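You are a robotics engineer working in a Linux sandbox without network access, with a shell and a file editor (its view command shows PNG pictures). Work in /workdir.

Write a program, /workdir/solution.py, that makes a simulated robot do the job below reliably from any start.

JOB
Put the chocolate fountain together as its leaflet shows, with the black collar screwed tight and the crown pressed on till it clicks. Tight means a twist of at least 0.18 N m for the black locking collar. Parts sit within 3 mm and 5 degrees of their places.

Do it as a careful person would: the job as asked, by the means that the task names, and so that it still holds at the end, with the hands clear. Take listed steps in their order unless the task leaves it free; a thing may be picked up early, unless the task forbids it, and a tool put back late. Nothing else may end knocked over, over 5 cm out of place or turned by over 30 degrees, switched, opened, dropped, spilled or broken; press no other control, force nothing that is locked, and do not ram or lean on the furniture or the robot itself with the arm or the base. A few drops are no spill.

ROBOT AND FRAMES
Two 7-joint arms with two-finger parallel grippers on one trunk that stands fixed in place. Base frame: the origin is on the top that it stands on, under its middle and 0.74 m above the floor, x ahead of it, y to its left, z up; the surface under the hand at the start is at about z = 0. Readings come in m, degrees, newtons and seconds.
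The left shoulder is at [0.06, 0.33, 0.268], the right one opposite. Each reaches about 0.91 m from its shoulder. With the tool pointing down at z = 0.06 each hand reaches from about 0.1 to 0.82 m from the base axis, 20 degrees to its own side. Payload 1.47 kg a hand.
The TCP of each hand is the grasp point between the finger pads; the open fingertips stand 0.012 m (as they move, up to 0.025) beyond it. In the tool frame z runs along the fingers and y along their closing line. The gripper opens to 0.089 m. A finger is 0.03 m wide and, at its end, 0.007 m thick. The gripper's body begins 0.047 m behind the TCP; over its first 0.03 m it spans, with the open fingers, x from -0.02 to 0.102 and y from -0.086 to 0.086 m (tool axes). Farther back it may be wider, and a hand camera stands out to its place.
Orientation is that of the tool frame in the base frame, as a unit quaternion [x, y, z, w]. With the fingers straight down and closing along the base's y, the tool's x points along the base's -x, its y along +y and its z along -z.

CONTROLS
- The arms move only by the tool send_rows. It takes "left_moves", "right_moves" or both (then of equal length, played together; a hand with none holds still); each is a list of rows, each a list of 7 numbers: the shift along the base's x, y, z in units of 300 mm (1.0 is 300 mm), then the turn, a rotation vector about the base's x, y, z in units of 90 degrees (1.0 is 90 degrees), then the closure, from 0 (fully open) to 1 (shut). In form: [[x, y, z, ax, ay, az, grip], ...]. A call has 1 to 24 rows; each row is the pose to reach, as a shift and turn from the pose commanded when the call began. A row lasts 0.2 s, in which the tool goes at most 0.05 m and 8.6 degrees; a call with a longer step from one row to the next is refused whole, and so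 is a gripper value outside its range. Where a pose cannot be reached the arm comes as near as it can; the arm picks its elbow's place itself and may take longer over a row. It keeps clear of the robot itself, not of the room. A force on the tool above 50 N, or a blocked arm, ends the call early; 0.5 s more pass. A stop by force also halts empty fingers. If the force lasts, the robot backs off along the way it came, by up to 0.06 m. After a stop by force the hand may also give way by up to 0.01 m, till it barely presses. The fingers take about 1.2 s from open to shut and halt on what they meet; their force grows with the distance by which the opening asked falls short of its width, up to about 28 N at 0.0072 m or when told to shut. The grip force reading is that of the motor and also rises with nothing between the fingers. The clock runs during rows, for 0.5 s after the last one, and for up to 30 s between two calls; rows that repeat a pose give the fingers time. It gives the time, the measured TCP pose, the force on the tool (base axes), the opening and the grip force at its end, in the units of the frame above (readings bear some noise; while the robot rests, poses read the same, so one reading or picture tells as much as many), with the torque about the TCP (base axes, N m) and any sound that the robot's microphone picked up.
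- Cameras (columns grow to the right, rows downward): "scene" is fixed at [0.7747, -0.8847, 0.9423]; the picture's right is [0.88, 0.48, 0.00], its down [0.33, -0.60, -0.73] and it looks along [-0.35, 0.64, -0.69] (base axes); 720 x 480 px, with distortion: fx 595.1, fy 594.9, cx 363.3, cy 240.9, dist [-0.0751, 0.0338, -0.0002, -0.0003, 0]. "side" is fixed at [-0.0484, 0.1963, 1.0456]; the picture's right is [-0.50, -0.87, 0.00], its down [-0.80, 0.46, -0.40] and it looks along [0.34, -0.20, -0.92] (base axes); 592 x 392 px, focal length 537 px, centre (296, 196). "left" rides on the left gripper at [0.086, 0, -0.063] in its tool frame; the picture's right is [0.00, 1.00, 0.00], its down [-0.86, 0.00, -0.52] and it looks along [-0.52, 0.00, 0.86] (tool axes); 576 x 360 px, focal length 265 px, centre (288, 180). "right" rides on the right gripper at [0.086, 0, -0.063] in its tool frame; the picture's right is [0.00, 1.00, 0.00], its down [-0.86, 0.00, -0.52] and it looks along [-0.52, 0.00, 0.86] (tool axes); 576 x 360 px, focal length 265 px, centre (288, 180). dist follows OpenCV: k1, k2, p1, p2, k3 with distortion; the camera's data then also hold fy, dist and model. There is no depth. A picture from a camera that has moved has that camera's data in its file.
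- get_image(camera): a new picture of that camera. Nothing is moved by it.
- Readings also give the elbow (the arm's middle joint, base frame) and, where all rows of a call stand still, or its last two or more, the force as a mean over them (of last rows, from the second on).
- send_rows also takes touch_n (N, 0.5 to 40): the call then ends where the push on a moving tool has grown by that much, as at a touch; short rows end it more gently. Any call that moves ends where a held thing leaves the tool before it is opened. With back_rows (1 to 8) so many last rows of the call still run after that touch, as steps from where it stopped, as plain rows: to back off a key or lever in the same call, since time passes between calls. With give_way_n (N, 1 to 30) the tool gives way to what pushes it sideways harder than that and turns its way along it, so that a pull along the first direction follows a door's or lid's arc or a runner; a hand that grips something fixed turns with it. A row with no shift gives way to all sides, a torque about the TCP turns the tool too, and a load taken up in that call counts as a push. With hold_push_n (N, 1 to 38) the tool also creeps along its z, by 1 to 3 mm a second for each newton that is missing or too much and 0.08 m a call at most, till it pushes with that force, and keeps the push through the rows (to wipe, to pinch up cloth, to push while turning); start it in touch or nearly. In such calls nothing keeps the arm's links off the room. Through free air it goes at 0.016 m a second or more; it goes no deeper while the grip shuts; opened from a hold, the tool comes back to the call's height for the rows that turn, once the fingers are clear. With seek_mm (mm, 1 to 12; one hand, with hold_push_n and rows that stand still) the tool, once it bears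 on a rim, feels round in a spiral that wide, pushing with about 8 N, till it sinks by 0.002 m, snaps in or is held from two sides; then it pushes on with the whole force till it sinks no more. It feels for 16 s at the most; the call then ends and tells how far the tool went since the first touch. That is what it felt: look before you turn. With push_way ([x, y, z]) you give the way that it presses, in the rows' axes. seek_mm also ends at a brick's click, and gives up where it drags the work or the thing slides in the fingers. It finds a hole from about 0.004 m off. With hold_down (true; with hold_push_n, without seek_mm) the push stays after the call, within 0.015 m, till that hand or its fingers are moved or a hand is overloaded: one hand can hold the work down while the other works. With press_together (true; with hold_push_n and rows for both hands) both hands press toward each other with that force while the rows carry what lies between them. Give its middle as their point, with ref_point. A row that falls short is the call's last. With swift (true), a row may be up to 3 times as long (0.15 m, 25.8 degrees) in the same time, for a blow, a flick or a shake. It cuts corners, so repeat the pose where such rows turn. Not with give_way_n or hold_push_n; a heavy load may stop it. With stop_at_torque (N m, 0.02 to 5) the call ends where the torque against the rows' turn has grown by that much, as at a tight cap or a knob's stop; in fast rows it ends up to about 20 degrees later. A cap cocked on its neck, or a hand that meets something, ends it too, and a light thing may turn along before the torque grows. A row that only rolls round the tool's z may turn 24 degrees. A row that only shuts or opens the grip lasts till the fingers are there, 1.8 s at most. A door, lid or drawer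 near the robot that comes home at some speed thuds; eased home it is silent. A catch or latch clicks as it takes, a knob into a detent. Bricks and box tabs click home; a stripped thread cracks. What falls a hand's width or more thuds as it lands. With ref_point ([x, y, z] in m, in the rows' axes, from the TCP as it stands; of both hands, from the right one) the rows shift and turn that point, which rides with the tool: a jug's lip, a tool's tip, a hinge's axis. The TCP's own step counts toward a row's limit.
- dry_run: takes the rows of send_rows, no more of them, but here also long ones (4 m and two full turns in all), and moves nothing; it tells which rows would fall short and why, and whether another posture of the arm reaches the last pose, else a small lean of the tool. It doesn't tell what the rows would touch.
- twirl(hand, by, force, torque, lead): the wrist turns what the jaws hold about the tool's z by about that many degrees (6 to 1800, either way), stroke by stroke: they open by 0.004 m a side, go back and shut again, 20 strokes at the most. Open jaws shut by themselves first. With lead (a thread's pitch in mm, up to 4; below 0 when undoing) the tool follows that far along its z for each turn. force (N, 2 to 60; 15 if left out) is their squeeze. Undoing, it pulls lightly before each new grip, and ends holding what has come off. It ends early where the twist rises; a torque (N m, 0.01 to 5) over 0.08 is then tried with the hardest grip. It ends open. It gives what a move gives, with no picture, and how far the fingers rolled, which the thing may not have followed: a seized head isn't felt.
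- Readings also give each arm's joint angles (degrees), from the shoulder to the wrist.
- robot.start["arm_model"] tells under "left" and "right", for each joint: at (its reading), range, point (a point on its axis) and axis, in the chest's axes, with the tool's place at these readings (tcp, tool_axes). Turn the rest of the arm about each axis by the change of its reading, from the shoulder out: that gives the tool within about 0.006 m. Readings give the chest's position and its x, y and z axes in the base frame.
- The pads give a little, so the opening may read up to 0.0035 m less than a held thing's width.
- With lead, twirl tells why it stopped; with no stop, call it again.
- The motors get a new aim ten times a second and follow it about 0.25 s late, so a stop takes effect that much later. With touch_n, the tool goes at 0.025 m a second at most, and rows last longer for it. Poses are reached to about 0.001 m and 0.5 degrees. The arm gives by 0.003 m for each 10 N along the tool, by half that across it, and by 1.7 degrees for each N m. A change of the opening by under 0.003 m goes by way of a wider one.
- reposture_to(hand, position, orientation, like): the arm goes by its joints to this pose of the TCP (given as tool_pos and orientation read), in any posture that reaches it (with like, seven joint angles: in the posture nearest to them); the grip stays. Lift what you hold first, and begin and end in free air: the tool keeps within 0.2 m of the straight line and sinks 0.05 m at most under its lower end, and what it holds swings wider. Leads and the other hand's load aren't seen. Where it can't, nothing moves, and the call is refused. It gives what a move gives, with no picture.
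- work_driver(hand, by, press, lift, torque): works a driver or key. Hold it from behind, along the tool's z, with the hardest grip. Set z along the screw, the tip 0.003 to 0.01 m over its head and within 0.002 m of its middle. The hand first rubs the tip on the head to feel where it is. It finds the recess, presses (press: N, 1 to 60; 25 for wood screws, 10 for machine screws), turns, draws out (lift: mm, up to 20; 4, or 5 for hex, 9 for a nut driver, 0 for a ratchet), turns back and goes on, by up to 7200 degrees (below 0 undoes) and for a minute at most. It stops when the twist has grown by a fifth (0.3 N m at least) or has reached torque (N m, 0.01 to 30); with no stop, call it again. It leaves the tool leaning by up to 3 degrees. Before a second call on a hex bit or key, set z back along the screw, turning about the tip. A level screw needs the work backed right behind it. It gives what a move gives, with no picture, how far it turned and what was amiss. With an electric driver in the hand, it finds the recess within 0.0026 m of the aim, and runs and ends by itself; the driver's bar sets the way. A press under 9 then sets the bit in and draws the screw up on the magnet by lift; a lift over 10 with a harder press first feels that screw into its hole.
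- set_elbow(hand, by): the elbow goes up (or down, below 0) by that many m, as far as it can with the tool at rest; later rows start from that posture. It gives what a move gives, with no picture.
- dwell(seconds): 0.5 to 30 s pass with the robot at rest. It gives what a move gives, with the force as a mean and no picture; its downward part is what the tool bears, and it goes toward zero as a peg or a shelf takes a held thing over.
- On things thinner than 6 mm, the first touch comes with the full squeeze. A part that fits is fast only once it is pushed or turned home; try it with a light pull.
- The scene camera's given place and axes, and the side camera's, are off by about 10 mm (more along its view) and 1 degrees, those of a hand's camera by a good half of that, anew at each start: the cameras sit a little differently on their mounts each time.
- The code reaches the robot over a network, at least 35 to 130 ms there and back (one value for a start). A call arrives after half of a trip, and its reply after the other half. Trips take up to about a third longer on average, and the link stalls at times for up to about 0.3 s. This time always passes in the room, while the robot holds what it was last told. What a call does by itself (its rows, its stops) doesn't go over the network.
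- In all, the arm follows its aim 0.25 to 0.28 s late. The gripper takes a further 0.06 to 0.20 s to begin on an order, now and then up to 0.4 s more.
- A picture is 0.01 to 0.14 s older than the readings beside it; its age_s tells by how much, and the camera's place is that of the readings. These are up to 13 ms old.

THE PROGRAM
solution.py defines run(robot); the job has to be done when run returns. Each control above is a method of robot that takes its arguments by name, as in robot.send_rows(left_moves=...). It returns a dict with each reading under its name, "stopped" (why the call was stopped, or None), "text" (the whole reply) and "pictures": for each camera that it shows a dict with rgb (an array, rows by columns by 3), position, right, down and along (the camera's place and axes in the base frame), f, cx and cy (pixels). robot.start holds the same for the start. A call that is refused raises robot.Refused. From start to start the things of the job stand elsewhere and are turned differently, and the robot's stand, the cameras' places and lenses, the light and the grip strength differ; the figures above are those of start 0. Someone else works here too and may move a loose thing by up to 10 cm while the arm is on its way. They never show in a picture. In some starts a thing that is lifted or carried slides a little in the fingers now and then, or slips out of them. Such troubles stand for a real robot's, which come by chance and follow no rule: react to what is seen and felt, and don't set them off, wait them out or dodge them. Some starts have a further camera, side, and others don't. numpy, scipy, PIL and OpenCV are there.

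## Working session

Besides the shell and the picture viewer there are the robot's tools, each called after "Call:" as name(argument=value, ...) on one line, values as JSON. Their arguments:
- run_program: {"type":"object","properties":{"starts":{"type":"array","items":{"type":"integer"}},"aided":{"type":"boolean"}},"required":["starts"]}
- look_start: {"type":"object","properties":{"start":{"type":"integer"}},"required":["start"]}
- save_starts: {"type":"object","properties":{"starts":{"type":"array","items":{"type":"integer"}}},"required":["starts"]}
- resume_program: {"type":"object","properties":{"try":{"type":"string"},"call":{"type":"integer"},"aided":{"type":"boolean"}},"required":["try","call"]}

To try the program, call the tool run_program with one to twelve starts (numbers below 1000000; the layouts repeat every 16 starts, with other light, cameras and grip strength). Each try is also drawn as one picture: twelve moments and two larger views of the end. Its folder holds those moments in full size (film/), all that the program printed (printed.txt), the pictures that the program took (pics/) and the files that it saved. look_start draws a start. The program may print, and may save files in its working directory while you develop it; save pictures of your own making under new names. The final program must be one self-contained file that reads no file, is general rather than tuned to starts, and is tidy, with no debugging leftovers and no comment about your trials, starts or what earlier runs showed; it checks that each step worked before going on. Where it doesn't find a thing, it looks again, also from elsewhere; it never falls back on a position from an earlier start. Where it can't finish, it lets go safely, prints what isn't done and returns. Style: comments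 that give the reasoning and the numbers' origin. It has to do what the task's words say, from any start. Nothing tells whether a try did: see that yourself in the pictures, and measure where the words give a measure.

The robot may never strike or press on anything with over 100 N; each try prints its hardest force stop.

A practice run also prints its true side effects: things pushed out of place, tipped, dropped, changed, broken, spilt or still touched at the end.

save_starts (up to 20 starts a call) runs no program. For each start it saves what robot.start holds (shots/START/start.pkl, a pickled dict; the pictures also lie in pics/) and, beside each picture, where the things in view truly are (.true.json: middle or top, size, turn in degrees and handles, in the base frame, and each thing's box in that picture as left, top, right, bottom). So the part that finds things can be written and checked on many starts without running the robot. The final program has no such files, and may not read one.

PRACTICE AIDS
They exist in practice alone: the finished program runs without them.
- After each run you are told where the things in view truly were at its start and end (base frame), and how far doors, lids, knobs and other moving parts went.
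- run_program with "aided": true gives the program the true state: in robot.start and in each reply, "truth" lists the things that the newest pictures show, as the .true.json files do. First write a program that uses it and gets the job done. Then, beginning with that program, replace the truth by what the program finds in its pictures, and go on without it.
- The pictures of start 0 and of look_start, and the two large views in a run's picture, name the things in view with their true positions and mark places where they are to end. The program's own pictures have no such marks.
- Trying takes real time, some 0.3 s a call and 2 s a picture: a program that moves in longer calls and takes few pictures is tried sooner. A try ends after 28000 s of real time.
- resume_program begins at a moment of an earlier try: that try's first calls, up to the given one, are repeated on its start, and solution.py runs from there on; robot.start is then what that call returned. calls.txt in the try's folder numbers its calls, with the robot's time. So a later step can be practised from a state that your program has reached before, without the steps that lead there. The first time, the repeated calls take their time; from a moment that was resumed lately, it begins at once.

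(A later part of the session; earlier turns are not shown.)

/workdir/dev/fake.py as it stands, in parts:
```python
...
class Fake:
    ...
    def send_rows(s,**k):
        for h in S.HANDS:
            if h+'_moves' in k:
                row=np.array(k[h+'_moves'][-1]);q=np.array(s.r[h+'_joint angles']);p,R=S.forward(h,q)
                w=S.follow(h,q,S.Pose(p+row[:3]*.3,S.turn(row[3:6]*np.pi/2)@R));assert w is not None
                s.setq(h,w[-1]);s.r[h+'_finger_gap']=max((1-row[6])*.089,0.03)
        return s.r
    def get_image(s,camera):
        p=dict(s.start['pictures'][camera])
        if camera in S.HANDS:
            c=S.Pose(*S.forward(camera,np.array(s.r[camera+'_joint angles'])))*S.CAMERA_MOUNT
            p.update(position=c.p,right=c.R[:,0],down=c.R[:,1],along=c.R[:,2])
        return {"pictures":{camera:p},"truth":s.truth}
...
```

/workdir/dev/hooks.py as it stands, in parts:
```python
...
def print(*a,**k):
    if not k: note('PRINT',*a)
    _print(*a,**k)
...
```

Call:
run_program(starts=[91,92,93,94,95,96,97,98,99,100,101,102], aided=false)

```text
start 91: the program ran to its end; ended at 681 s after 313 calls; force stops 0; side effects: none; picture: runs/035_start91/film.png
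truly, at the start (base frame, m): red sealing ring middle [0.27, 0.077, 0.019], turned -90.0 degrees; steel chocolate basin middle [0.43, 0.152, 0.026], turned -90.0 degrees; cream auger middle [0.275, -0.158, 0.073], turned -90.0 degrees; stepped steel tower middle [0.252, -0.38, 0.084], turned -126.0 degrees; large steel tier middle [0.45, -0.223, 0.025], turned -90.0 degrees; medium steel tier middle [0.445, -0.376, 0.024], turned -90.0 degrees; small steel tier middle [0.181, -0.057, 0.019], turned 171.0 degrees; black locking collar middle [0.123, 0.106, 0.008], turned -63.0 degrees; brown crown cup middle [0.196, 0.253, 0.017], turned 3.0 degrees; chocolate fountain base middle [0.38, -0.048, 0.069], turned -90.0 degrees; teal fountain board middle [0.375, -0.048, 0.011], turned -90.0 degrees; chocolate fountain leaflet middle [0.644, -0.048, 0.133], turned -90.0 degrees
truly, at the end (base frame, m): red sealing ring middle [0.385, -0.048, 0.087], turned -118.0 degrees; steel chocolate basin middle [0.385, -0.047, 0.106], turned -102.0 degrees; cream auger middle [0.385, -0.048, 0.173], turned -75.0 degrees; stepped steel tower middle [0.386, -0.049, 0.168], turned -38.0 degrees; large steel tier middle [0.386, -0.049, 0.138], turned -61.0 degrees; medium steel tier middle [0.386, -0.048, 0.177], turned -75.0 degrees; small steel tier middle [0.386, -0.049, 0.212], turned 95.0 degrees; black locking collar middle [0.385, -0.048, 0.1], turned -117.0 degrees; brown crown cup middle [0.386, -0.049, 0.243], turned 34.0 degrees
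While fitting the collar: the fingers closed to 0 mm on the collar.
The fountain is put together: the collar is tight and the crown has clicked.

start 92: the program ran to its end; ended at 710 s after 308 calls; force stops 0; side effects: none; picture: runs/035_start92/film.png
truly, at the start (base frame, m): red sealing ring middle [0.27, 0.127, 0.019], turned -90.0 degrees; steel chocolate basin middle [0.43, 0.202, 0.026], turned -90.0 degrees; cream auger middle [0.275, -0.108, 0.073], turned -90.0 degrees; stepped steel tower middle [0.078, -0.073, 0.021], turned 83.0 degrees; large steel tier middle [0.45, -0.173, 0.025], turned -90.0 degrees; medium steel tier middle [0.445, -0.326, 0.024], turned -90.0 degrees; small steel tier middle [0.197, -0.281, 0.021], turned 66.0 degrees; black locking collar middle [0.166, -0.017, 0.008], turned -95.0 degrees; brown crown cup middle [0.219, 0.238, 0.021], turned -22.0 degrees; chocolate fountain base middle [0.38, 0.002, 0.069], turned -90.0 degrees; teal fountain board middle [0.375, 0.002, 0.011], turned -90.0 degrees; chocolate fountain leaflet middle [0.645, 0.029, 0.133], turned -90.0 degrees
truly, at the end (base frame, m): red sealing ring middle [0.385, 0.003, 0.087], turned -122.0 degrees; steel chocolate basin middle [0.385, 0.003, 0.106], turned -106.0 degrees; cream auger middle [0.385, 0.002, 0.173], turned -75.0 degrees; stepped steel tower middle [0.385, 0.003, 0.168], turned 86.0 degrees; large steel tier middle [0.385, 0.003, 0.138], turned -75.0 degrees; medium steel tier middle [0.385, 0.003, 0.177], turned -74.0 degrees; small steel tier middle [0.385, 0.003, 0.212], turned 65.0 degrees; black locking collar middle [0.385, 0.002, 0.1], turned -104.0 degrees; brown crown cup middle [0.385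, 0.003, 0.243], turned -68.0 degrees
While fitting the medium tier: the medium tier is not where it was.
The fountain is put together: the collar is tight and the crown has clicked.

start 93: the program ran to its end; ended at 694 s after 296 calls; force stops 0; side effects: none; picture: runs/035_start93/film.png
truly, at the start (base frame, m): red sealing ring middle [0.27, 0.127, 0.019], turned -90.0 degrees; steel chocolate basin middle [0.43, 0.202, 0.026], turned -90.0 degrees; cream auger middle [0.275, -0.108, 0.073], turned -90.0 degrees; stepped steel tower middle [0.066, -0.183, 0.022], turned 96.0 degrees; large steel tier middle [0.45, -0.173, 0.025], turned -90.0 degrees; medium steel tier middle [0.445, -0.326, 0.024], turned -90.0 degrees; small steel tier middle [0.234, -0.319, 0.023], turned 167.0 degrees; black locking collar middle [0.245, 0.23, 0.017], turned -49.0 degrees; brown crown cup middle [0.239, 0.369, 0.021], turned 2.0 degrees; chocolate fountain base middle [0.38, 0.002, 0.069], turned -90.0 degrees; chocolate fountain leaflet middle [0.644, 0.002, 0.133], turned -90.0 degrees; teal fountain board middle [0.375, 0.002, 0.011], turned -90.0 degrees
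truly, at the end (base frame, m): red sealing ring middle [0.385, 0.002, 0.087], turned -124.0 degrees; steel chocolate basin middle [0.385, 0.003, 0.106], turned -93.0 degrees; cream auger middle [0.385, 0.002, 0.173], turned -75.0 degrees; stepped steel tower middle [0.385, 0.003, 0.168], turned 11.0 degrees; large steel tier middle [0.386, 0.003, 0.138], turned -76.0 degrees; medium steel tier middle [0.386, 0.003, 0.177], turned -89.0 degrees; small steel tier middle [0.385, 0.003, 0.212], turned 62.0 degrees; black locking collar middle [0.384, 0.002, 0.1], turned -75.0 degrees; brown crown cup middle [0.385, 0.003, 0.243], turned 46.0 degrees
The fountain is put together: the collar is tight and the crown has clicked.

start 94: the program ran to its end; ended at 776 s after 347 calls; force stops 0; side effects: none; picture: runs/035_start94/film.png
truly, at the start (base frame, m): red sealing ring middle [0.22, 0.177, 0.019], turned -90.0 degrees; steel chocolate basin middle [0.38, 0.252, 0.026], turned -90.0 degrees; cream auger middle [0.225, -0.058, 0.073], turned -90.0 degrees; stepped steel tower middle [0.033, -0.141, 0.021], turned 94.0 degrees; large steel tier middle [0.4, -0.123, 0.025], turned -90.0 degrees; medium steel tier middle [0.395, -0.276, 0.024], turned -90.0 degrees; small steel tier middle [0.185, -0.287, 0.023], turned -62.0 degrees; black locking collar middle [0.109, 0.066, 0.008], turned -151.0 degrees; brown crown cup middle [0.151, 0.254, 0.019], turned 83.0 degrees; chocolate fountain base middle [0.33, 0.052, 0.069], turned -90.0 degrees; chocolate fountain leaflet middle [0.599, 0.047, 0.133], turned -90.0 degrees; teal fountain board middle [0.325, 0.052, 0.011], turned -90.0 degrees
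truly, at the end (base frame, m): red sealing ring middle [0.335, 0.053, 0.087], turned -122.0 degrees; steel chocolate basin middle [0.335, 0.053, 0.106], turned -107.0 degrees; cream auger middle [0.335, 0.052, 0.173], turned -28.0 degrees; stepped steel tower middle [0.334, 0.052, 0.168], turned -57.0 degrees; large steel tier middle [0.333, 0.053, 0.138], turned -62.0 degrees; medium steel tier middle [0.334, 0.052, 0.177], turned -108.0 degrees; small steel tier middle [0.334, 0.053, 0.212], turned -121.0 degrees; black locking collar middle [0.335, 0.052, 0.1], turned 154.0 degrees; brown crown cup middle [0.334, 0.052, 0.243], turned 90.0 degrees
While fitting the medium tier: the medium tier is not where it was.
While fitting the small tier: the part slipped out of the fingers.
The fountain is put together: the collar is tight and the crown has clicked.

start 95: the program ran to its end; ended at 619 s after 270 calls; force stops 0; side effects: none; picture: runs/035_start95/film.png
truly, at the start (base frame, m): red sealing ring middle [0.27, 0.077, 0.019], turned -90.0 degrees; steel chocolate basin middle [0.43, 0.152, 0.026], turned -90.0 degrees; cream auger middle [0.275, -0.158, 0.073], turned -90.0 degrees; stepped steel tower middle [0.221, -0.245, 0.084], turned -20.0 degrees; large steel tier middle [0.45, -0.223, 0.025], turned -90.0 degrees; medium steel tier middle [0.445, -0.376, 0.024], turned -90.0 degrees; small steel tier middle [0.238, -0.375, 0.023], turned -175.0 degrees; black locking collar middle [0.155, -0.133, 0.008], turned -34.0 degrees; brown crown cup middle [0.172, 0.056, 0.012], turned -83.0 degrees; chocolate fountain base middle [0.38, -0.048, 0.069], turned -90.0 degrees; teal fountain board middle [0.375, -0.048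, 0.011], turned -90.0 degrees; chocolate fountain leaflet middle [0.644, -0.048, 0.133], turned -90.0 degrees
truly, at the end (base frame, m): red sealing ring middle [0.384, -0.048, 0.087], turned -105.0 degrees; steel chocolate basin middle [0.385, -0.047, 0.106], turned -90.0 degrees; cream auger middle [0.385, -0.048, 0.173], turned -75.0 degrees; stepped steel tower middle [0.385, -0.047, 0.168], turned -65.0 degrees; large steel tier middle [0.385, -0.046, 0.138], turned -75.0 degrees; medium steel tier middle [0.385, -0.047, 0.177], turned -60.0 degrees; small steel tier middle [0.385, -0.046, 0.212], turned 140.0 degrees; brown crown cup middle [0.385, -0.047, 0.243], turned -142.0 degrees
The fountain is put together: the collar is tight and the crown has clicked.

start 96: the program ran to its end; ended at 620 s after 274 calls; force stops 0; side effects: none; picture: runs/035_start96/film.png
truly, at the start (base frame, m): red sealing ring middle [0.27, 0.127, 0.019], turned -90.0 degrees; steel chocolate basin middle [0.43, 0.202, 0.026], turned -90.0 degrees; cream auger middle [0.275, -0.108, 0.073], turned -90.0 degrees; stepped steel tower middle [0.075, -0.118, 0.021], turned 91.0 degrees; large steel tier middle [0.45, -0.173, 0.025], turned -90.0 degrees; medium steel tier middle [0.445, -0.326, 0.024], turned -90.0 degrees; small steel tier middle [0.3, -0.313, 0.023], turned -90.0 degrees; black locking collar middle [0.195, 0.092, 0.012], turned 161.0 degrees; brown crown cup middle [0.231, 0.368, 0.021], turned -109.0 degrees; chocolate fountain base middle [0.38, 0.002, 0.069], turned -90.0 degrees; teal fountain board middle [0.375, 0.002, 0.011], turned -90.0 degrees; chocolate fountain leaflet middle [0.644, 0.002, 0.133], turned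 -90.0 degrees
truly, at the end (base frame, m): red sealing ring middle [0.385, 0.003, 0.087], turned -119.0 degrees; steel chocolate basin middle [0.385, 0.003, 0.106], turned -103.0 degrees; cream auger middle [0.384, 0.002, 0.173], turned -60.0 degrees; stepped steel tower middle [0.385, 0.002, 0.168], turned 19.0 degrees; large steel tier middle [0.385, 0.003, 0.138], turned -75.0 degrees; medium steel tier middle [0.385, 0.002, 0.177], turned -76.0 degrees; small steel tier middle [0.385, 0.002, 0.212], turned -93.0 degrees; black locking collar middle [0.384, 0.002, 0.1], turned 76.0 degrees; brown crown cup middle [0.385, 0.002, 0.243], turned -64.0 degrees
The fountain is put together: the collar is tight and the crown has clicked.

start 97: the program ran to its end; ended at 748 s after 332 calls; force stops 0; side effects: none; picture: runs/035_start97/film.png
truly, at the start (base frame, m): red sealing ring middle [0.22, 0.177, 0.019], turned -90.0 degrees; steel chocolate basin middle [0.38, 0.252, 0.026], turned -90.0 degrees; cream auger middle [0.225, -0.058, 0.073], turned -90.0 degrees; stepped steel tower middle [0.026, -0.071, 0.021], turned -94.0 degrees; large steel tier middle [0.4, -0.123, 0.025], turned -90.0 degrees; medium steel tier middle [0.395, -0.276, 0.024], turned -90.0 degrees; small steel tier middle [0.15, -0.178, 0.021], turned 94.0 degrees; black locking collar middle [0.041, 0.209, 0.008], turned 65.0 degrees; brown crown cup middle [0.187, 0.067, 0.021], turned 78.0 degrees; chocolate fountain base middle [0.33, 0.052, 0.069], turned -90.0 degrees; teal fountain board middle [0.325, 0.052, 0.011], turned -90.0 degrees; chocolate fountain leaflet middle [0.594, 0.052, 0.133], turned -90.0 degrees
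truly, at the end (base frame, m): red sealing ring middle [0.336, 0.052, 0.087], turned -106.0 degrees; steel chocolate basin middle [0.335, 0.052, 0.106], turned -90.0 degrees; cream auger middle [0.335, 0.052, 0.173], turned -150.0 degrees; stepped steel tower middle [0.334, 0.051, 0.168], turned 33.0 degrees; large steel tier middle [0.334, 0.05, 0.138], turned -75.0 degrees; medium steel tier middle [0.335, 0.05, 0.177], turned -60.0 degrees; small steel tier middle [0.334, 0.05, 0.212], turned 109.0 degrees; black locking collar middle [0.335, 0.052, 0.1], turned 23.0 degrees; brown crown cup middle [0.334, 0.051, 0.243], turned 123.0 degrees
While fitting the auger: the auger is not where it was.
The fountain is put together: the collar is tight and the crown has clicked.

start 98: the program ran to its end; ended at 746 s after 326 calls; force stops 0; side effects: none; picture: runs/035_start98/film.png
truly, at the start (base frame, m): red sealing ring middle [0.22, 0.127, 0.019], turned -90.0 degrees; steel chocolate basin middle [0.38, 0.202, 0.026], turned -90.0 degrees; cream auger middle [0.225, -0.108, 0.073], turned -90.0 degrees; stepped steel tower middle [0.123, 0.012, 0.075], turned 82.0 degrees; large steel tier middle [0.4, -0.173, 0.025], turned -90.0 degrees; medium steel tier middle [0.154, -0.197, 0.023], turned 173.0 degrees; small steel tier middle [0.182, -0.356, 0.023], turned 70.0 degrees; black locking collar middle [0.163, 0.369, 0.017], turned -173.0 degrees; brown crown cup middle [0.045, 0.174, 0.012], turned 41.0 degrees; chocolate fountain base middle [0.33, 0.002, 0.069], turned -90.0 degrees; chocolate fountain leaflet middle [0.594, 0.002, 0.133], turned -90.0 degrees; teal fountain board middle [0.325, 0.002, 0.011], turned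 -90.0 degrees
truly, at the end (base frame, m): red sealing ring middle [0.335, 0.002, 0.087], turned -122.0 degrees; steel chocolate basin middle [0.335, 0.002, 0.106], turned -93.0 degrees; cream auger middle [0.334, 0.002, 0.173], turned -60.0 degrees; stepped steel tower middle [0.334, 0.002, 0.168], turned 38.0 degrees; large steel tier middle [0.334, 0.002, 0.138], turned -74.0 degrees; medium steel tier middle [0.334, 0.002, 0.177], turned -159.0 degrees; small steel tier middle [0.334, 0.002, 0.212], turned 41.0 degrees; black locking collar middle [0.335, 0.002, 0.1], turned 128.0 degrees; brown crown cup middle [0.334, 0.002, 0.243], turned 10.0 degrees
While fitting the crown: the crown is not where it was.
The fountain is put together: the collar is tight and the crown has clicked.

start 99: the program ran to its end; ended at 644 s after 283 calls; force stops 0; side effects: none; picture: runs/035_start99/film.png
truly, at the start (base frame, m): red sealing ring middle [0.27, 0.127, 0.019], turned -90.0 degrees; steel chocolate basin middle [0.43, 0.202, 0.026], turned -90.0 degrees; cream auger middle [0.275, -0.108, 0.073], turned -90.0 degrees; stepped steel tower middle [0.212, -0.014, 0.084], turned 2.0 degrees; large steel tier middle [0.45, -0.173, 0.025], turned -90.0 degrees; medium steel tier middle [0.445, -0.326, 0.024], turned -90.0 degrees; small steel tier middle [0.195, -0.189, 0.021], turned -91.0 degrees; black locking collar middle [0.125, 0.075, 0.008], turned -129.0 degrees; brown crown cup middle [0.203, 0.355, 0.019], turned 119.0 degrees; chocolate fountain base middle [0.38, 0.002, 0.069], turned -90.0 degrees; teal fountain board middle [0.375, 0.002, 0.011], turned -90.0 degrees; chocolate fountain leaflet middle [0.644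, 0.002, 0.133], turned -90.0 degrees
truly, at the end (base frame, m): red sealing ring middle [0.384, 0.002, 0.087], turned -121.0 degrees; steel chocolate basin middle [0.384, 0.003, 0.106], turned -106.0 degrees; cream auger middle [0.385, 0.001, 0.173], turned -75.0 degrees; stepped steel tower middle [0.385, 0.002, 0.168], turned 2.0 degrees; large steel tier middle [0.384, 0.002, 0.138], turned -76.0 degrees; medium steel tier middle [0.385, 0.002, 0.177], turned -90.0 degrees; small steel tier middle [0.384, 0.002, 0.212], turned -59.0 degrees; black locking collar middle [0.385, 0.002, 0.1], turned -110.0 degrees; brown crown cup middle [0.385, 0.002, 0.243], turned 149.0 degrees
The fountain is put together: the collar is tight and the crown has clicked.

start 100: the program ran to its end; ended at 703 s after 302 calls; force stops 0; side effects: none; picture: runs/035_start100/film.png
truly, at the start (base frame, m): red sealing ring middle [0.27, 0.127, 0.019], turned -90.0 degrees; steel chocolate basin middle [0.43, 0.202, 0.026], turned -90.0 degrees; cream auger middle [0.275, -0.108, 0.073], turned -90.0 degrees; stepped steel tower middle [0.074, -0.204, 0.021], turned 97.0 degrees; large steel tier middle [0.45, -0.173, 0.025], turned -90.0 degrees; medium steel tier middle [0.445, -0.326, 0.024], turned -90.0 degrees; small steel tier middle [0.227, -0.359, 0.023], turned -12.0 degrees; black locking collar middle [0.168, -0.025, 0.008], turned 27.0 degrees; brown crown cup middle [0.126, 0.157, 0.012], turned 73.0 degrees; chocolate fountain base middle [0.38, 0.002, 0.069], turned -90.0 degrees; teal fountain board middle [0.375, 0.002, 0.011], turned -90.0 degrees; chocolate fountain leaflet middle [0.644, 0.002, 0.133], turned -90.0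 degrees
truly, at the end (base frame, m): red sealing ring middle [0.386, 0.002, 0.087], turned -120.0 degrees; steel chocolate basin middle [0.385, 0.002, 0.106], turned -89.0 degrees; cream auger middle [0.385, 0.002, 0.173], turned -94.0 degrees; stepped steel tower middle [0.384, 0.001, 0.168], turned -26.0 degrees; large steel tier middle [0.385, 0.001, 0.138], turned -75.0 degrees; medium steel tier middle [0.385, 0.001, 0.177], turned -77.0 degrees; small steel tier middle [0.384, 0.001, 0.212], turned -101.0 degrees; black locking collar middle [0.385, 0.002, 0.1], turned -23.0 degrees; brown crown cup middle [0.384, 0.001, 0.243], turned 44.0 degrees
The fountain is put together: the collar is tight and the crown has clicked.

start 101: the program ran to its end; ended at 728 s after 308 calls; force stops 0; side effects: none; picture: runs/035_start101/film.png
truly, at the start (base frame, m): red sealing ring middle [0.27, 0.127, 0.019], turned -90.0 degrees; steel chocolate basin middle [0.43, 0.202, 0.026], turned -90.0 degrees; cream auger middle [0.275, -0.108, 0.073], turned -90.0 degrees; stepped steel tower middle [0.09, -0.206, 0.022], turned -90.0 degrees; large steel tier middle [0.45, -0.173, 0.025], turned -90.0 degrees; medium steel tier middle [0.445, -0.326, 0.024], turned -90.0 degrees; small steel tier middle [0.217, -0.331, 0.023], turned -30.0 degrees; black locking collar middle [0.156, 0.125, 0.008], turned -138.0 degrees; brown crown cup middle [0.217, 0.326, 0.021], turned 29.0 degrees; chocolate fountain base middle [0.38, 0.002, 0.069], turned -90.0 degrees; teal fountain board middle [0.375, 0.002, 0.011], turned -90.0 degrees; chocolate fountain leaflet middle [0.644, 0.002, 0.133], turned -90.0 degrees
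truly, at the end (base frame, m): red sealing ring middle [0.385, 0.001, 0.087], turned -121.0 degrees; steel chocolate basin middle [0.385, 0.002, 0.106], turned -76.0 degrees; cream auger middle [0.385, 0.001, 0.173], turned -63.0 degrees; stepped steel tower middle [0.385, 0.001, 0.168], turned 119.0 degrees; large steel tier middle [0.385, 0.001, 0.138], turned -90.0 degrees; medium steel tier middle [0.386, 0.001, 0.177], turned -76.0 degrees; small steel tier middle [0.385, 0.001, 0.212], turned -91.0 degrees; brown crown cup middle [0.385, 0.001, 0.243], turned 14.0 degrees
While fitting the tower: the tower lies otherwise than it seemed.
The fountain is put together: the collar is tight and the crown has clicked.

start 102: the program ran to its end; ended at 638 s after 284 calls; force stops 0; side effects: none; picture: runs/035_start102/film.png
truly, at the start (base frame, m): red sealing ring middle [0.27, 0.177, 0.019], turned -90.0 degrees; steel chocolate basin middle [0.43, 0.252, 0.026], turned -90.0 degrees; cream auger middle [0.275, -0.058, 0.073], turned -90.0 degrees; stepped steel tower middle [0.106, -0.118, 0.022], turned -105.0 degrees; large steel tier middle [0.45, -0.123, 0.025], turned -90.0 degrees; medium steel tier middle [0.445, -0.276, 0.024], turned -90.0 degrees; small steel tier middle [0.197, -0.18, 0.021], turned -164.0 degrees; black locking collar middle [0.169, 0.104, 0.008], turned -47.0 degrees; brown crown cup middle [0.229, 0.401, 0.021], turned -145.0 degrees; chocolate fountain base middle [0.38, 0.052, 0.069], turned -90.0 degrees; teal fountain board middle [0.375, 0.052, 0.011], turned -90.0 degrees; chocolate fountain leaflet middle [0.644, 0.052, 0.133], turned -90.0 degrees
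truly, at the end (base frame, m): red sealing ring middle [0.385, 0.052, 0.087], turned -91.0 degrees; steel chocolate basin middle [0.386, 0.052, 0.106], turned -108.0 degrees; cream auger middle [0.384, 0.051, 0.173], turned -60.0 degrees; stepped steel tower middle [0.385, 0.051, 0.168], turned -146.0 degrees; large steel tier middle [0.385, 0.051, 0.138], turned -90.0 degrees; medium steel tier middle [0.385, 0.051, 0.177], turned -89.0 degrees; small steel tier middle [0.385, 0.05, 0.212], turned -148.0 degrees; black locking collar middle [0.385, 0.052, 0.1], turned -117.0 degrees; brown crown cup middle [0.385, 0.051, 0.243], turned -70.0 degrees
The fountain is put together: the collar is tight and the crown has clicked.
```

```bash
cd /workdir; ls runs/035_start91 runs/035_start91/film; cat runs/035_start91/printed.txt; head -c 1500 runs/035_start91/calls.txt; echo; grep -n -i -E "twirl|torque|snap|click|crack|thud" runs/035_start91/calls.txt | cut -c1-300
```

```text
runs/035_start91:
calls.txt
film
film.png
pics
printed.txt
solution.py

runs/035_start91/film:
00_0s.png
01_24s.png
02_49s.png
03_101s.png
04_129s.png
05_163s.png
06_193s.png
07_239s.png
08_368s.png
09_464s.png
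10_574s.png
11_681s.png
While fitting the collar: the fingers closed to 0 mm on the collar.
The fountain is put together: the collar is tight and the crown has clicked.
1 1.7 s reposture_to
2 3.4 s reposture_to
3 6.2 s reposture_to
4 7.6 s reposture_to
5 8.0 s get_image
6 10.3 s reposture_to
7 11.7 s reposture_to
8 12.1 s get_image
9 14.1 s reposture_to
10 14.4 s get_image
11 18.3 s reposture_to
12 20.4 s reposture_to
13 21.8 s reposture_to
14 23.7 s reposture_to
15 24.1 s get_image
16 26.7 s reposture_to
17 28.1 s reposture_to
18 28.5 s get_image
19 30.4 s reposture_to
20 30.8 s get_image
21 37.2 s reposture_to
22 37.5 s get_image
23 40.4 s reposture_to
24 40.8 s get_image
25 43.4 s reposture_to
26 44.7 s reposture_to
27 45.0 s get_image
28 47.6 s reposture_to
29 49.4 s reposture_to
30 49.8 s get_image
31 51.9 s reposture_to
32 53.3 s reposture_to
33 53.6 s get_image
34 55.8 s reposture_to
35 58.1 s reposture_to
36 59.6 s reposture_to
37 59.9 s get_image
38 85.2 s reposture_to
39 87.3 s reposture_to
40 89.5 s reposture_to
41 91.2 s reposture_to
42 91.5 s get_image
43 93.9 s reposture_to
44 96.1 s reposture_to
45 101.0 s reposture_to
46 102.7 s reposture_to
47 104.3 s send_rows
48 104.7 s get_image
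49 106.3 s send_rows
50 108.4 s send_rows
51 110.0 s send_rows
52 111.4 s send_rows
53 114.2 s reposture_to
54 116.0 s send_rows
55 117.9 s send_rows
56 118.3 s get_image
57 120.1 s send_rows
58 121.3 s send_rows
59 124.8 s send_rows
60 126.4 s send_rows
61 128.5 s send_rows
62 129.5 s send_rows
63 131.0 s send_rows
64 133.2 s send_rows
65 135.7 s send_rows
66 137.1 s send_rows
67 138.5 s send_rows
68 138.8 s get_image
69 140.6 s reposture_to
70 1
146:146 320.6 s twirl
148:148 368.2 s twirl
```

View /workdir/runs/035_start94/film.png

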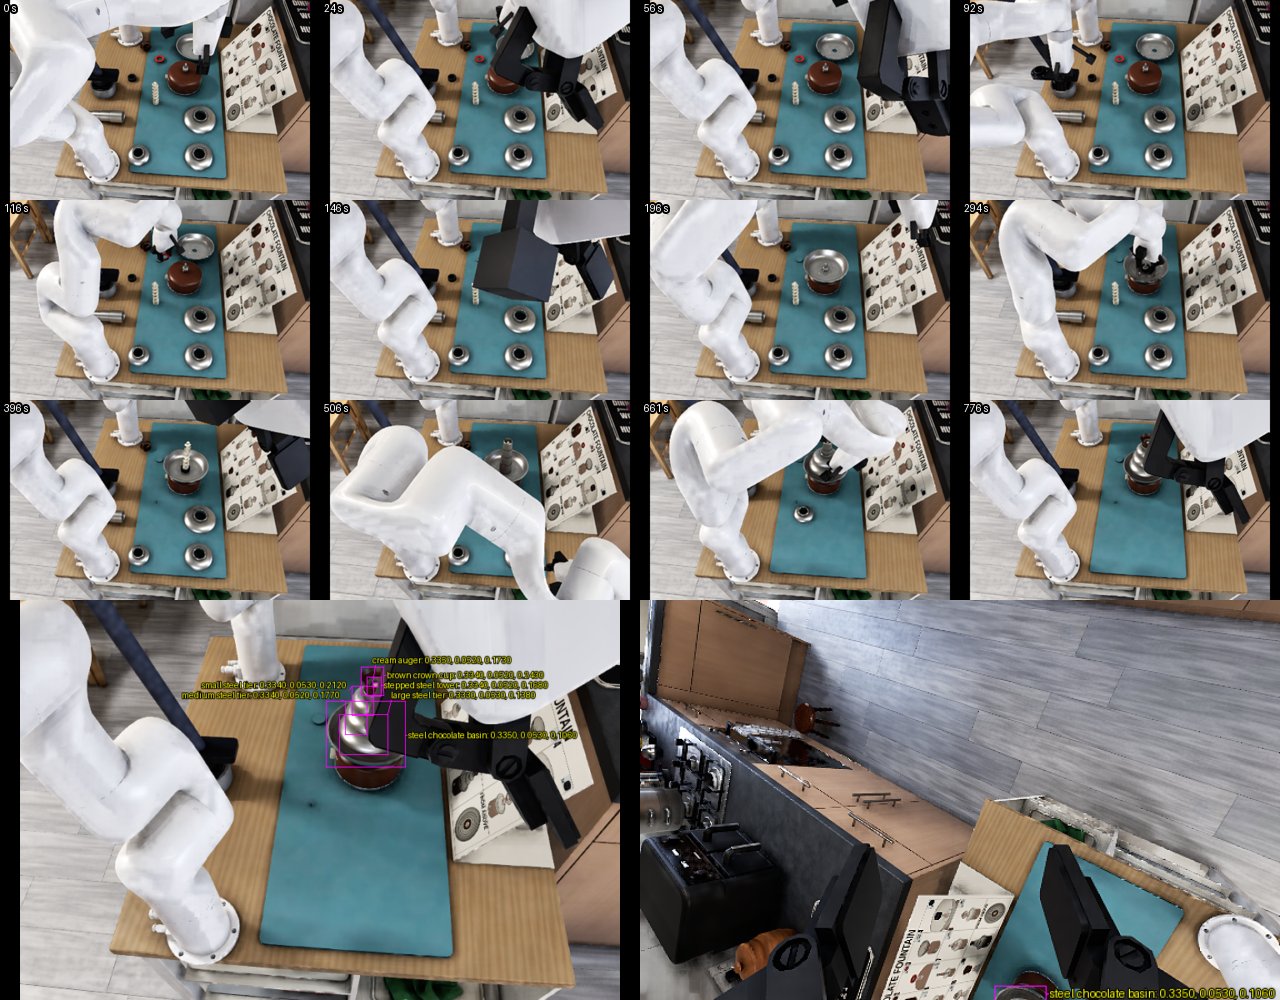

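```bash
cd /workdir; for d in runs/034_start*; do echo $d; grep -E "twirl|stop_at_torque|heard" $d/log.txt | sed -E 's/ p \[[^]]*\]//; s/ +/ /g' | cut -c1-330; done | head -70
```

```text
runs/034_start73
 263 541 . 117 twirl left {'by': 720, 'force': 15, 'torque': 0.25, 'lead': 2.0} F [ 0.4 -0.5 1. ] T [-3. -3. 2.] gap 53.3 {'fingers rolled': 720.0, 'strokes': 6} 
 302 651 . 119 twirl left {'by': 720, 'force': 15, 'torque': 0.25, 'lead': 2.0} F [-0.2 0. 0.6] T [ 0. 0. -3.] gap 51.9 {'fingers rolled': 343.0, 'strokes': 5} the twist at the wrist rose to the torque asked for 
 305 661 . 121 send_rows left {'stop_at_torque': 0.25} F [0.1 0.6 0.4] T [ -3. 2. -18.] gap 34.6 stopped in row 3 (left hand): the torque grew by the amount asked; the 
 603 1278 . 278 send_rows right {'touch_n': 3} F [-1.1 -0.1 0.8] T [0. 1. 3.] gap 52.1 {'heard': 'snap'} stopped in row 12 (right hand): the force on the tool changed by as mu 
runs/034_start74
 278 563 . 124 twirl left {'by': 720, 'force': 15, 'torque': 0.25, 'lead': 2.0} F [-0.9 -0.4 -0.1] T [-1. -4. -1.] gap 53.1 {'fingers rolled': 720.0, 'strokes': 6} 
 317 666 . 126 twirl left {'by': 720, 'force': 15, 'torque': 0.25, 'lead': 2.0} F [-0.6 0. 0.6] T [1. 0. 2.] gap 52.9 {'fingers rolled': 344.0, 'strokes': 5} the twist at the wrist rose to the torque asked for 
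 319 674 . 128 send_rows left {'stop_at_torque': 0.25} F [ 0.8 -0.3 -0.1] T [ -1. -1. -20.] gap 34.8 stopped in row 3 (left hand): the torque grew by the amount asked; the 
 585 1173 . 266 send_rows right {'touch_n': 3} F [-0.5 -1.6 -1. ] T [-24. -4. -2.] gap 51.9 {'heard': 'snap'} stopped in row 12 (right hand): the force on the tool changed by as mu 
runs/034_start77
 292 576 . 133 twirl left {'by': 720, 'force': 15, 'torque': 0.25, 'lead': 2.0} F [-0.5 -0.1 -0.1] T [ 3. -2. 1.] gap 53.2 {'fingers rolled': 720.0, 'strokes': 6} 
 332 681 . 135 twirl left {'by': 720, 'force': 15, 'torque': 0.25, 'lead': 2.0} F [0.6 0. 0. ] T [-1. 0. -1.] gap 52.9 {'fingers rolled': 368.0, 'strokes': 5} the twist at the wrist rose to the torque asked for 
 334 688 . 137 send_rows left {'stop_at_torque': 0.25} F [0.2 0.5 1.4] T [ 5. 1. -15.] gap 34.7 stopped in row 2 (left hand): the torque grew by the amount asked; the 
 624 1226 . 283 send_rows right {'touch_n': 3} F [ 1.2 -0.8 -0.7] T [-15. -10. 4.] gap 52.3 {'heard': 'snap'} stopped in row 24 (right hand): the force on the tool changed by as mu 
runs/034_start80
 279 566 . 129 twirl left {'by': 720, 'force': 15, 'torque': 0.25, 'lead': 2.0} F [-1. 0.2 1. ] T [-2. 0. -1.] gap 53.3 {'fingers rolled': 720.0, 'strokes': 6} 
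 318 673 . 131 twirl left {'by': 720, 'force': 15, 'torque': 0.25, 'lead': 2.0} F [-0.8 0.4 0.2] T [-2. -1. -2.] gap 51.9 {'fingers rolled': 368.0, 'strokes': 5} the twist at the wrist rose to the torque asked for 
 321 682 . 133 send_rows left {'stop_at_torque': 0.25} F [ 0.1 0.4 -0.7] T [ -5. 4. -14.] gap 35.1 stopped in row 3 (left hand): the torque grew by the amount asked; the 
 665 1386 . 311 send_rows right {'touch_n': 3} F [-0.4 -0.3 0.7] T [-1. -8. -1.] gap 52.2 {'heard': 'snap'} stopped in row 13 (right hand): the force on the tool changed by as mu 
runs/034_start83
 291 585 . 129 twirl left {'by': 720, 'force': 15, 'torque': 0.25, 'lead': 2.0} F [0.3 0.6 0.4] T [-1. -2. -3.] gap 53.8 {'fingers rolled': 720.0, 'strokes': 6} 
 329 678 . 131 twirl left {'by': 720, 'force': 15, 'torque': 0.25, 'lead': 2.0} F [-0.5 -0.1 -0.8] T [ 1. -1. 0.] gap 54.3 {'fingers rolled': 368.0, 'strokes': 5} the twist at the wrist rose to the torque asked for 
 332 685 . 133 send_rows left {'stop_at_torque': 0.25} F [0.9 1.2 0.1] T [-22. -7. -8.] gap 34.8 stopped in row 2 (left hand): the torque grew by the amount asked; the 
 607 1215 . 274 send_rows right {'touch_n': 3} F [ 0. -0.7 0.5] T [2. 0. 0.] gap 53.3 {'heard': 'snap'} stopped in row 12 (right hand): the force on the tool changed by as mu 
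runs/034_start84
 257 496 . 119 twirl left {'by': 720, 'force': 15, 'torque': 0.25, 'lead': 2.0} F [-0.7 0.7 -0.2] T [-2. 4. 2.] gap 52.5 {'fingers rolled': 720.0, 'strokes': 6} 
 296 593 . 121 twirl left {'by': 720, 'force': 15, 'torque': 0.25, 'lead': 2.0} F [-0.4 -0.1 -0.4] T [0. 1. 0.] gap 52.2 {'fingers rolled': 368.0, 'strokes': 5} the twist at the wrist rose to the torque asked for 
 299 602 . 123 send_rows left {'stop_at_torque': 0.25} F [ 0. -0.1 0. ] T [-24. -3. -13.] gap 35.1 stopped in row 3 (left hand): the torque grew by the amount asked; the 
 643 1280 . 288 send_rows right {'touch_n': 3} F [-0.4 0.2 -1.5] T [-12. -7. 4.] gap 53.6 {'heard': 'snap'} stopped in row 10 (right hand): the force on the tool changed by as mu 
runs/034_start85
 284 580 . 122 twirl left {'by': 720, 'force': 15, 'torque': 0.25, 'lead': 2.0} F [ 0.6 -0.2 -0.2] T [-3. -1. -1.] gap 51.8 {'fingers rolled': 720.0, 'strokes': 6} 
 324 688 . 124 twirl left {'by': 720, 'force': 15, 'torque': 0.25, 'lead': 2.0} F [-0.3 -0.2 0.5] T [ 3. 2. -1.] gap 52.1 {'fingers rolled': 367.0, 'strokes': 5} the twist at the wrist rose to the torque asked for 
 326 697 . 126 send_rows left {'stop_at_torque': 0.25} F [-0.2 0.4 1.3] T [ 8. 2. -29.] gap 34.9 stopped in row 3 (left hand): the torque grew by the amount asked; the 
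 743 1556 . 325 send_rows right {'touch_n': 3} F [ 0.9 0.2 -0.9] T [-7. -1. 2.] gap 52.1 {'heard': 'snap'} stopped in row 12 (right hand): the force on the tool changed by as mu 
runs/034_start86
 272 542 . 125 twirl right {'by': 720, 'force': 15, 'torque': 0.25, 'lead': 2.0} F [ 0.4 0.5 -0.7] T [-4. -2. 0.] gap 54.1 {'fingers rolled': 720.0, 'strokes': 6} 
 311 649 . 127 twirl right {'by': 720, 'force': 15, 'torque': 0.25, 'lead': 2.0} F [ 0.1 0.4 -0.1] T [ 0. -1. 0.] gap 54.2 {'fingers rolled': 374.0, 'strokes': 5} the twist at the wrist rose to the torque asked for 
 314 658 . 129 send_rows right {'stop_at_torque': 0.25} F [-0.4 0.3 -0.3] T [ 1. -2. -6.] gap 34.6 stopped in row 3 (right hand): the torque grew by the amount asked; th 
 586 1187 . 273 send_rows right {'touch_n': 3} F [ 0.5 0.1 -1.6] T [-9. -3. 1.] gap 53.6 {'heard': 'snap'} stopped in row 12 (right hand): the force on the tool changed by as mu 
runs/034_start87
 268 516 . 120 twirl left {'by': 720, 'force': 15, 'torque': 0.25, 'lead': 2.0} F [-0.3 -0.3 0.3] T [-1. -1. 0.] gap 53.5 {'fingers rolled': 720.0, 'strokes': 6} 
 308 620 . 122 twirl left {'by': 720, 'force': 15, 'torque': 0.25, 'lead': 2.0} F [-0.1 -0.1 -0.8] T [-1. -1. -1.] gap 53.3 {'fingers rolled': 367.0, 'strokes': 5} the twist at the wrist rose to the torque asked for 
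 311 629 . 124 send_rows left {'stop_at_torque': 0.25} F [ 0.8 0.1 -0.2] T [ -4. -7. -14.] gap 34.8 stopped in row 3 (left hand): the torque grew by the amount asked; the 
 651 1282 . 281 send_rows right {'touch_n': 3} F [0.6 0.5 0.2] T [ 7. -2. -1.] gap 52.8 {'heard': 'snap'} stopped in row 23 (right hand): the force on the tool changed by as mu 
runs/034_start88
 328 659 . 155 twirl right {'by': 720, 'force': 15, 'torque': 0.25, 'lead': 2.0} F [-0.1 -0.6 -0.6] T [-1. -3. -3.] gap 52.2 {'fingers rolled': 720.0, 'strokes': 6} 
 368 762 . 157 twirl right {'by': 720, 'force': 15, 'torque': 0.25, 'lead': 2.0} F [ 1. -0.5 -0.4] T [-2. 0. -1.] gap 51.9 {'fingers rolled': 366.0, 'strokes': 5} the twist at the wrist rose to the torque asked for 
 370 771 . 159 send_rows right {'stop_at_torque': 0.25} F [-0.4 -1.2 0.4] T [ -1. 6. -21.] gap 35.0 stopped in row 3 (right hand): the torque grew by the amount asked; th 
 661 1341 . 306 send_rows right {'touch_n': 3} F [1.1 0.6 0. ] T [ 5. -2. -1.] gap 53.6 {'heard': 'snap'} stopped in row 12 (right hand): the force on the tool changed by as mu 
runs/034_start89
 297 621 . 131 twirl left {'by': 720, 'force': 15, 'torque': 0.25, 'lead': 2.0} F [-0.1 0.2 -0.5] T [ 3. -2. 0.] gap 53.8 {'fingers rolled': 720.0, 'strokes': 6} 
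 337 713 . 133 twirl left {'by': 720, 'force': 15, 'torque': 0.25, 'lead': 2.0} F [-0.5 -0.4 0.2] T [ 2. 2. -1.] gap 53.2 {'fingers rolled': 367.0, 'strokes': 5} the twist at the wrist rose to the torque asked for 
 339 722 . 135 send_rows left {'stop_at_torque': 0.25} F [ 0.9 -0.5 -0.5] T [-8. -2. -7.] gap 35.0 stopped in row 3 (left hand): the torque grew by the amount asked; the 
 626 1276 . 281 send_rows right {'touch_n': 3} F [-0.6 0.7 -1.2] T [0. 2. 2.] gap 53.6 {'heard': 'snap'} stopped in row 22 (right hand): the force on the tool changed by as mu 
runs/034_start90
 292 601 . 135 twirl left {'by': 720, 'force': 15, 'torque': 0.25, 'lead': 2.0} F [1.7 0.3 0.1] T [-2. 1. 4.] gap 53.5 {'fingers rolled': 720.0, 'strokes': 6} 
 332 695 . 137 twirl left {'by': 720, 'force': 15, 'torque': 0.25, 'lead': 2.0} F [-0.8 -0.4 0.6] T [ 0. 1. -1.] gap 53.4 {'fingers rolled': 366.0, 'strokes': 5} the twist at the wrist rose to the torque asked for 
 334 702 . 139 send_rows left {'stop_at_torque': 0.25} F [ 0.2 -0.1 -0.2] T [ -4. -4. -19.] gap 34.8 stopped in row 3 (left hand): the torque grew by the amount asked; the 
 618 1271 . 289 send_rows right {'touch_n': 3} F [ 0.7 -0.5 -1.3] T [-15. -10. 2.] gap 52.1 {'heard': 'snap'} stopped in row 12 (right hand): the force on the tool changed by as mu 
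```

```bash
cd /workdir; sed -n 144,154p runs/035_start91/calls.txt; cat > solution.py <<'E'
import numpy as np
def run(robot):
    s=robot.start
    hand=min(("left","right"),key=lambda h:s[h+"_tool_pos"][2]); print(hand,s[hand+"_tool_pos"],s[hand+"_finger_gap"])
    def step(deg,grip=1):
        r=robot.send_rows(**{hand+"_moves":[[0,0,0,0,0,deg/90,grip]]*3})
        return round(r[hand+"_wrist_torque"][2],2),r.get("heard",""),r["stopped"] or ""
    print("shut",step(0),step(0))
    print("undo (anticlockwise from above), 0.25 deg a step:",[step(0.25)[0] for _ in range(24)])
E
```

```text
144 276.3 s send_rows
145 277.2 s send_rows
146 320.6 s twirl
147 322.1 s send_rows
148 368.2 s twirl
149 370.0 s send_rows
150 371.0 s send_rows
151 372.4 s send_rows
152 373.6 s send_rows
153 373.9 s get_image
154 378.2 s reposture_to
```

Call:
resume_program(try="035_start91", call=151)

```text
start 91: the program ran to its end; ended at 404 s after 26 calls; force stops 0; side effects: choc collar is still touched; picture: runs/036_start91/film.png
truly, at the start (base frame, m): red sealing ring middle [0.27, 0.077, 0.019], turned -90.0 degrees; steel chocolate basin middle [0.43, 0.152, 0.026], turned -90.0 degrees; cream auger middle [0.275, -0.158, 0.073], turned -90.0 degrees; stepped steel tower middle [0.252, -0.38, 0.084], turned -126.0 degrees; large steel tier middle [0.45, -0.223, 0.025], turned -90.0 degrees; medium steel tier middle [0.445, -0.376, 0.024], turned -90.0 degrees; small steel tier middle [0.181, -0.057, 0.019], turned 171.0 degrees; black locking collar middle [0.123, 0.106, 0.008], turned -63.0 degrees; brown crown cup middle [0.196, 0.253, 0.017], turned 3.0 degrees; chocolate fountain base middle [0.38, -0.048, 0.069], turned -90.0 degrees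; teal fountain board middle [0.375, -0.048, 0.011], turned -90.0 degrees; chocolate fountain leaflet middle [0.644, -0.048, 0.133], turned -90.0 degrees
truly, at the end (base frame, m): red sealing ring middle [0.385, -0.049, 0.087], turned -117.0 degrees; steel chocolate basin middle [0.385, -0.047, 0.106], turned -99.0 degrees; cream auger middle [0.275, -0.158, 0.073], turned -90.0 degrees; stepped steel tower middle [0.252, -0.38, 0.084], turned -126.0 degrees; large steel tier middle [0.45, -0.223, 0.025], turned -90.0 degrees; medium steel tier middle [0.445, -0.376, 0.024], turned -90.0 degrees; small steel tier middle [0.18, -0.057, 0.019], turned 171.0 degrees; black locking collar middle [0.385, -0.048, 0.1], turned -114.0 degrees; brown crown cup middle [0.196, 0.253, 0.017], turned 3.0 degrees; chocolate fountain base middle [0.38, -0.048, 0.069], turned -89.0 degrees; teal fountain board middle [0.375, -0.048, 0.011], turned -90.0 degrees; chocolate fountain leaflet middle [0.644, -0.048, 0.133], turned -90.0 degrees
left [0.3849, -0.0478, 0.1235] 0.0512
shut (-0.08, '', '') (0.01, '', '')
undo (anticlockwise from above), 0.25 deg a step: [0.05, -0.27, -0.2, -0.18, -0.07, -0.02, -0.07, -0.24, -0.19, 0.01, -0.08, -0.2, -0.18, -0.19, -0.21, -0.09, -0.11, -0.15, -0.08, -0.13, -0.11, -0.12, -0.18, -0.12]
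```

```bash
cd /workdir; head -30 dev/tw.py; grep -ln "twirl" dev/*.py; cat > solution.py <<'E'
import numpy as np
from scipy.spatial.transform import Rotation
def run(robot):
    s=robot.start
    hand=min(("left","right"),key=lambda h:s[h+"_tool_pos"][2])
    R0=Rotation.from_quat(s[hand+"_orientation"])
    def step(deg,grip=1,show=True):
        r=robot.send_rows(**{hand+"_moves":[[0,0,0,0,0,deg/90,grip]]*3})
        a=np.degrees((Rotation.from_quat(r[hand+"_orientation"])*R0.inv()).as_rotvec()[2])
        return "%.1f:%.2f%s"%(a,r[hand+"_wrist_torque"][2],r.get("heard",""))
    def truth():
        t=robot.get_image(camera=hand)["truth"]; t=t["things"] if isinstance(t,dict) else t
        print("   ",{x["name"].split()[-1]:(x["yaw"],x["centre"][2]) for x in t if x["name"].split()[-1] in("collar","base","basin")})
    truth()
    print("shut",*[step(0) for _ in range(6)]);truth()
    print("undo",*[step(2) for _ in range(20)]);truth()
    print("tighten",*[step(-2) for _ in range(15)]);truth()
    print("tighten",*[step(-1) for _ in range(10)]);truth()
    print("tighten",*[step(-1) for _ in range(8)]);truth()
E
```

```text
import sys,re,glob,pickle,numpy as np
for d in sorted(sum([glob.glob('/workdir/runs/%s_start*'%r) for r in sys.argv[1:]],[])):
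    try: L=open(d+'/log.txt').read().split('\n');D=pickle.load(open(d+'/shots.pkl','rb'))
    except OSError: continue
    s='';on=False
    for l in L:
        if 'twirl' in l:
            on=True;m=re.search(r"rolled': ([\d.]+)",l);s+=' [%s]'%(m.group(1) if m else '?')
        elif on and 'send_rows' in l:
            s+=' %s'%re.findall(r'-?[\d.]+',l.split(' T ')[1])[2]
        elif on and 'track' in l: on=False
    y=[x['truth']['base']['yaw'] for x in D if 'base' in x['truth']]
    print(d.split('/')[-1],s,'| base yaw',y[0] if y else None,'->',y[-1] if y else None)
dev/fake.py
dev/final_0450.py
dev/hooks.py
dev/sum.py
dev/tw.py
dev/x5.py
dev/x6.py
```

Call:
resume_program(try="035_start91", call=151, aided=true)

```text
start 91: the program ran to its end; ended at 442 s after 65 calls; force stops 0; side effects: choc collar is still touched; picture: runs/037_start91/film.png
truly, at the start (base frame, m): red sealing ring middle [0.27, 0.077, 0.019], turned -90.0 degrees; steel chocolate basin middle [0.43, 0.152, 0.026], turned -90.0 degrees; cream auger middle [0.275, -0.158, 0.073], turned -90.0 degrees; stepped steel tower middle [0.252, -0.38, 0.084], turned -126.0 degrees; large steel tier middle [0.45, -0.223, 0.025], turned -90.0 degrees; medium steel tier middle [0.445, -0.376, 0.024], turned -90.0 degrees; small steel tier middle [0.181, -0.057, 0.019], turned 171.0 degrees; black locking collar middle [0.123, 0.106, 0.008], turned -63.0 degrees; brown crown cup middle [0.196, 0.253, 0.017], turned 3.0 degrees; chocolate fountain base middle [0.38, -0.048, 0.069], turned -90.0 degrees; teal fountain board middle [0.375, -0.048, 0.011], turned -90.0 degrees; chocolate fountain leaflet middle [0.644, -0.048, 0.133], turned -90.0 degrees
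truly, at the end (base frame, m): steel chocolate basin middle [0.385, -0.047, 0.106], turned -107.0 degrees; cream auger middle [0.275, -0.158, 0.073], turned -90.0 degrees; stepped steel tower middle [0.252, -0.38, 0.084], turned -126.0 degrees; large steel tier middle [0.45, -0.223, 0.025], turned -90.0 degrees; medium steel tier middle [0.445, -0.376, 0.024], turned -90.0 degrees; small steel tier middle [0.18, -0.057, 0.019], turned 171.0 degrees; black locking collar middle [0.385, -0.048, 0.1], turned -123.0 degrees; brown crown cup middle [0.195, 0.253, 0.017], turned 3.0 degrees; chocolate fountain base middle [0.38, -0.048, 0.069], turned -90.0 degrees; teal fountain board middle [0.375, -0.048, 0.011], turned -90.0 degrees; chocolate fountain leaflet middle [0.644, -0.048, 0.133], turned -90.0 degrees
    {'basin': (-102.0, 0.106), 'collar': (-119.0, 0.1), 'base': (-89.0, 0.069)}
shut 0.0:-0.09 0.0:0.03 0.0:0.05 0.0:-0.11 0.0:0.03 0.0:-0.09
    {'basin': (-102.0, 0.106), 'collar': (-119.0, 0.1), 'base': (-89.0, 0.069)}
undo 1.5:-0.17 3.4:-0.19 5.5:-0.19 7.7:-0.14 9.6:-0.17 11.9:-0.05 13.6:-0.06 15.6:-0.06 17.7:-0.07 19.7:-0.05 21.8:-0.05 23.9:0.00 25.6:-0.02 27.9:0.00 29.9:-0.07 31.9:-0.01 33.6:-0.04 35.9:-0.01 37.7:0.00 39.9:-0.01
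    {'basin': (-100.0, 0.107), 'collar': (-80.0, 0.101), 'base': (-89.0, 0.069)}
tighten 38.1:0.03 35.9:0.01 34.0:0.01 32.2:0.01 29.8:0.02 27.8:0.03 26.2:0.01 23.8:0.05 21.9:-0.04 20.0:0.06 17.9:0.05 16.3:0.04 14.2:0.05 12.0:0.07 10.2:0.08
    {'basin': (-101.0, 0.106), 'collar': (-109.0, 0.1), 'base': (-89.0, 0.069)}
tighten 9.2:0.13 8.1:0.13 7.3:0.12 6.3:0.18 5.5:0.13 4.1:0.17 3.4:0.20 2.3:0.19 1.5:0.20 0.3:0.19
    {'basin': (-103.0, 0.106), 'collar': (-118.0, 0.1), 'base': (-89.0, 0.069)}
tighten -0.3:0.19 -1.5:0.36 -2.5:0.37 -3.5:0.29 -4.3:0.36 -5.5:0.35 -6.6:0.21 -7.5:0.50
    {'basin': (-107.0, 0.106), 'collar': (-123.0, 0.1), 'base': (-90.0, 0.069)}
```

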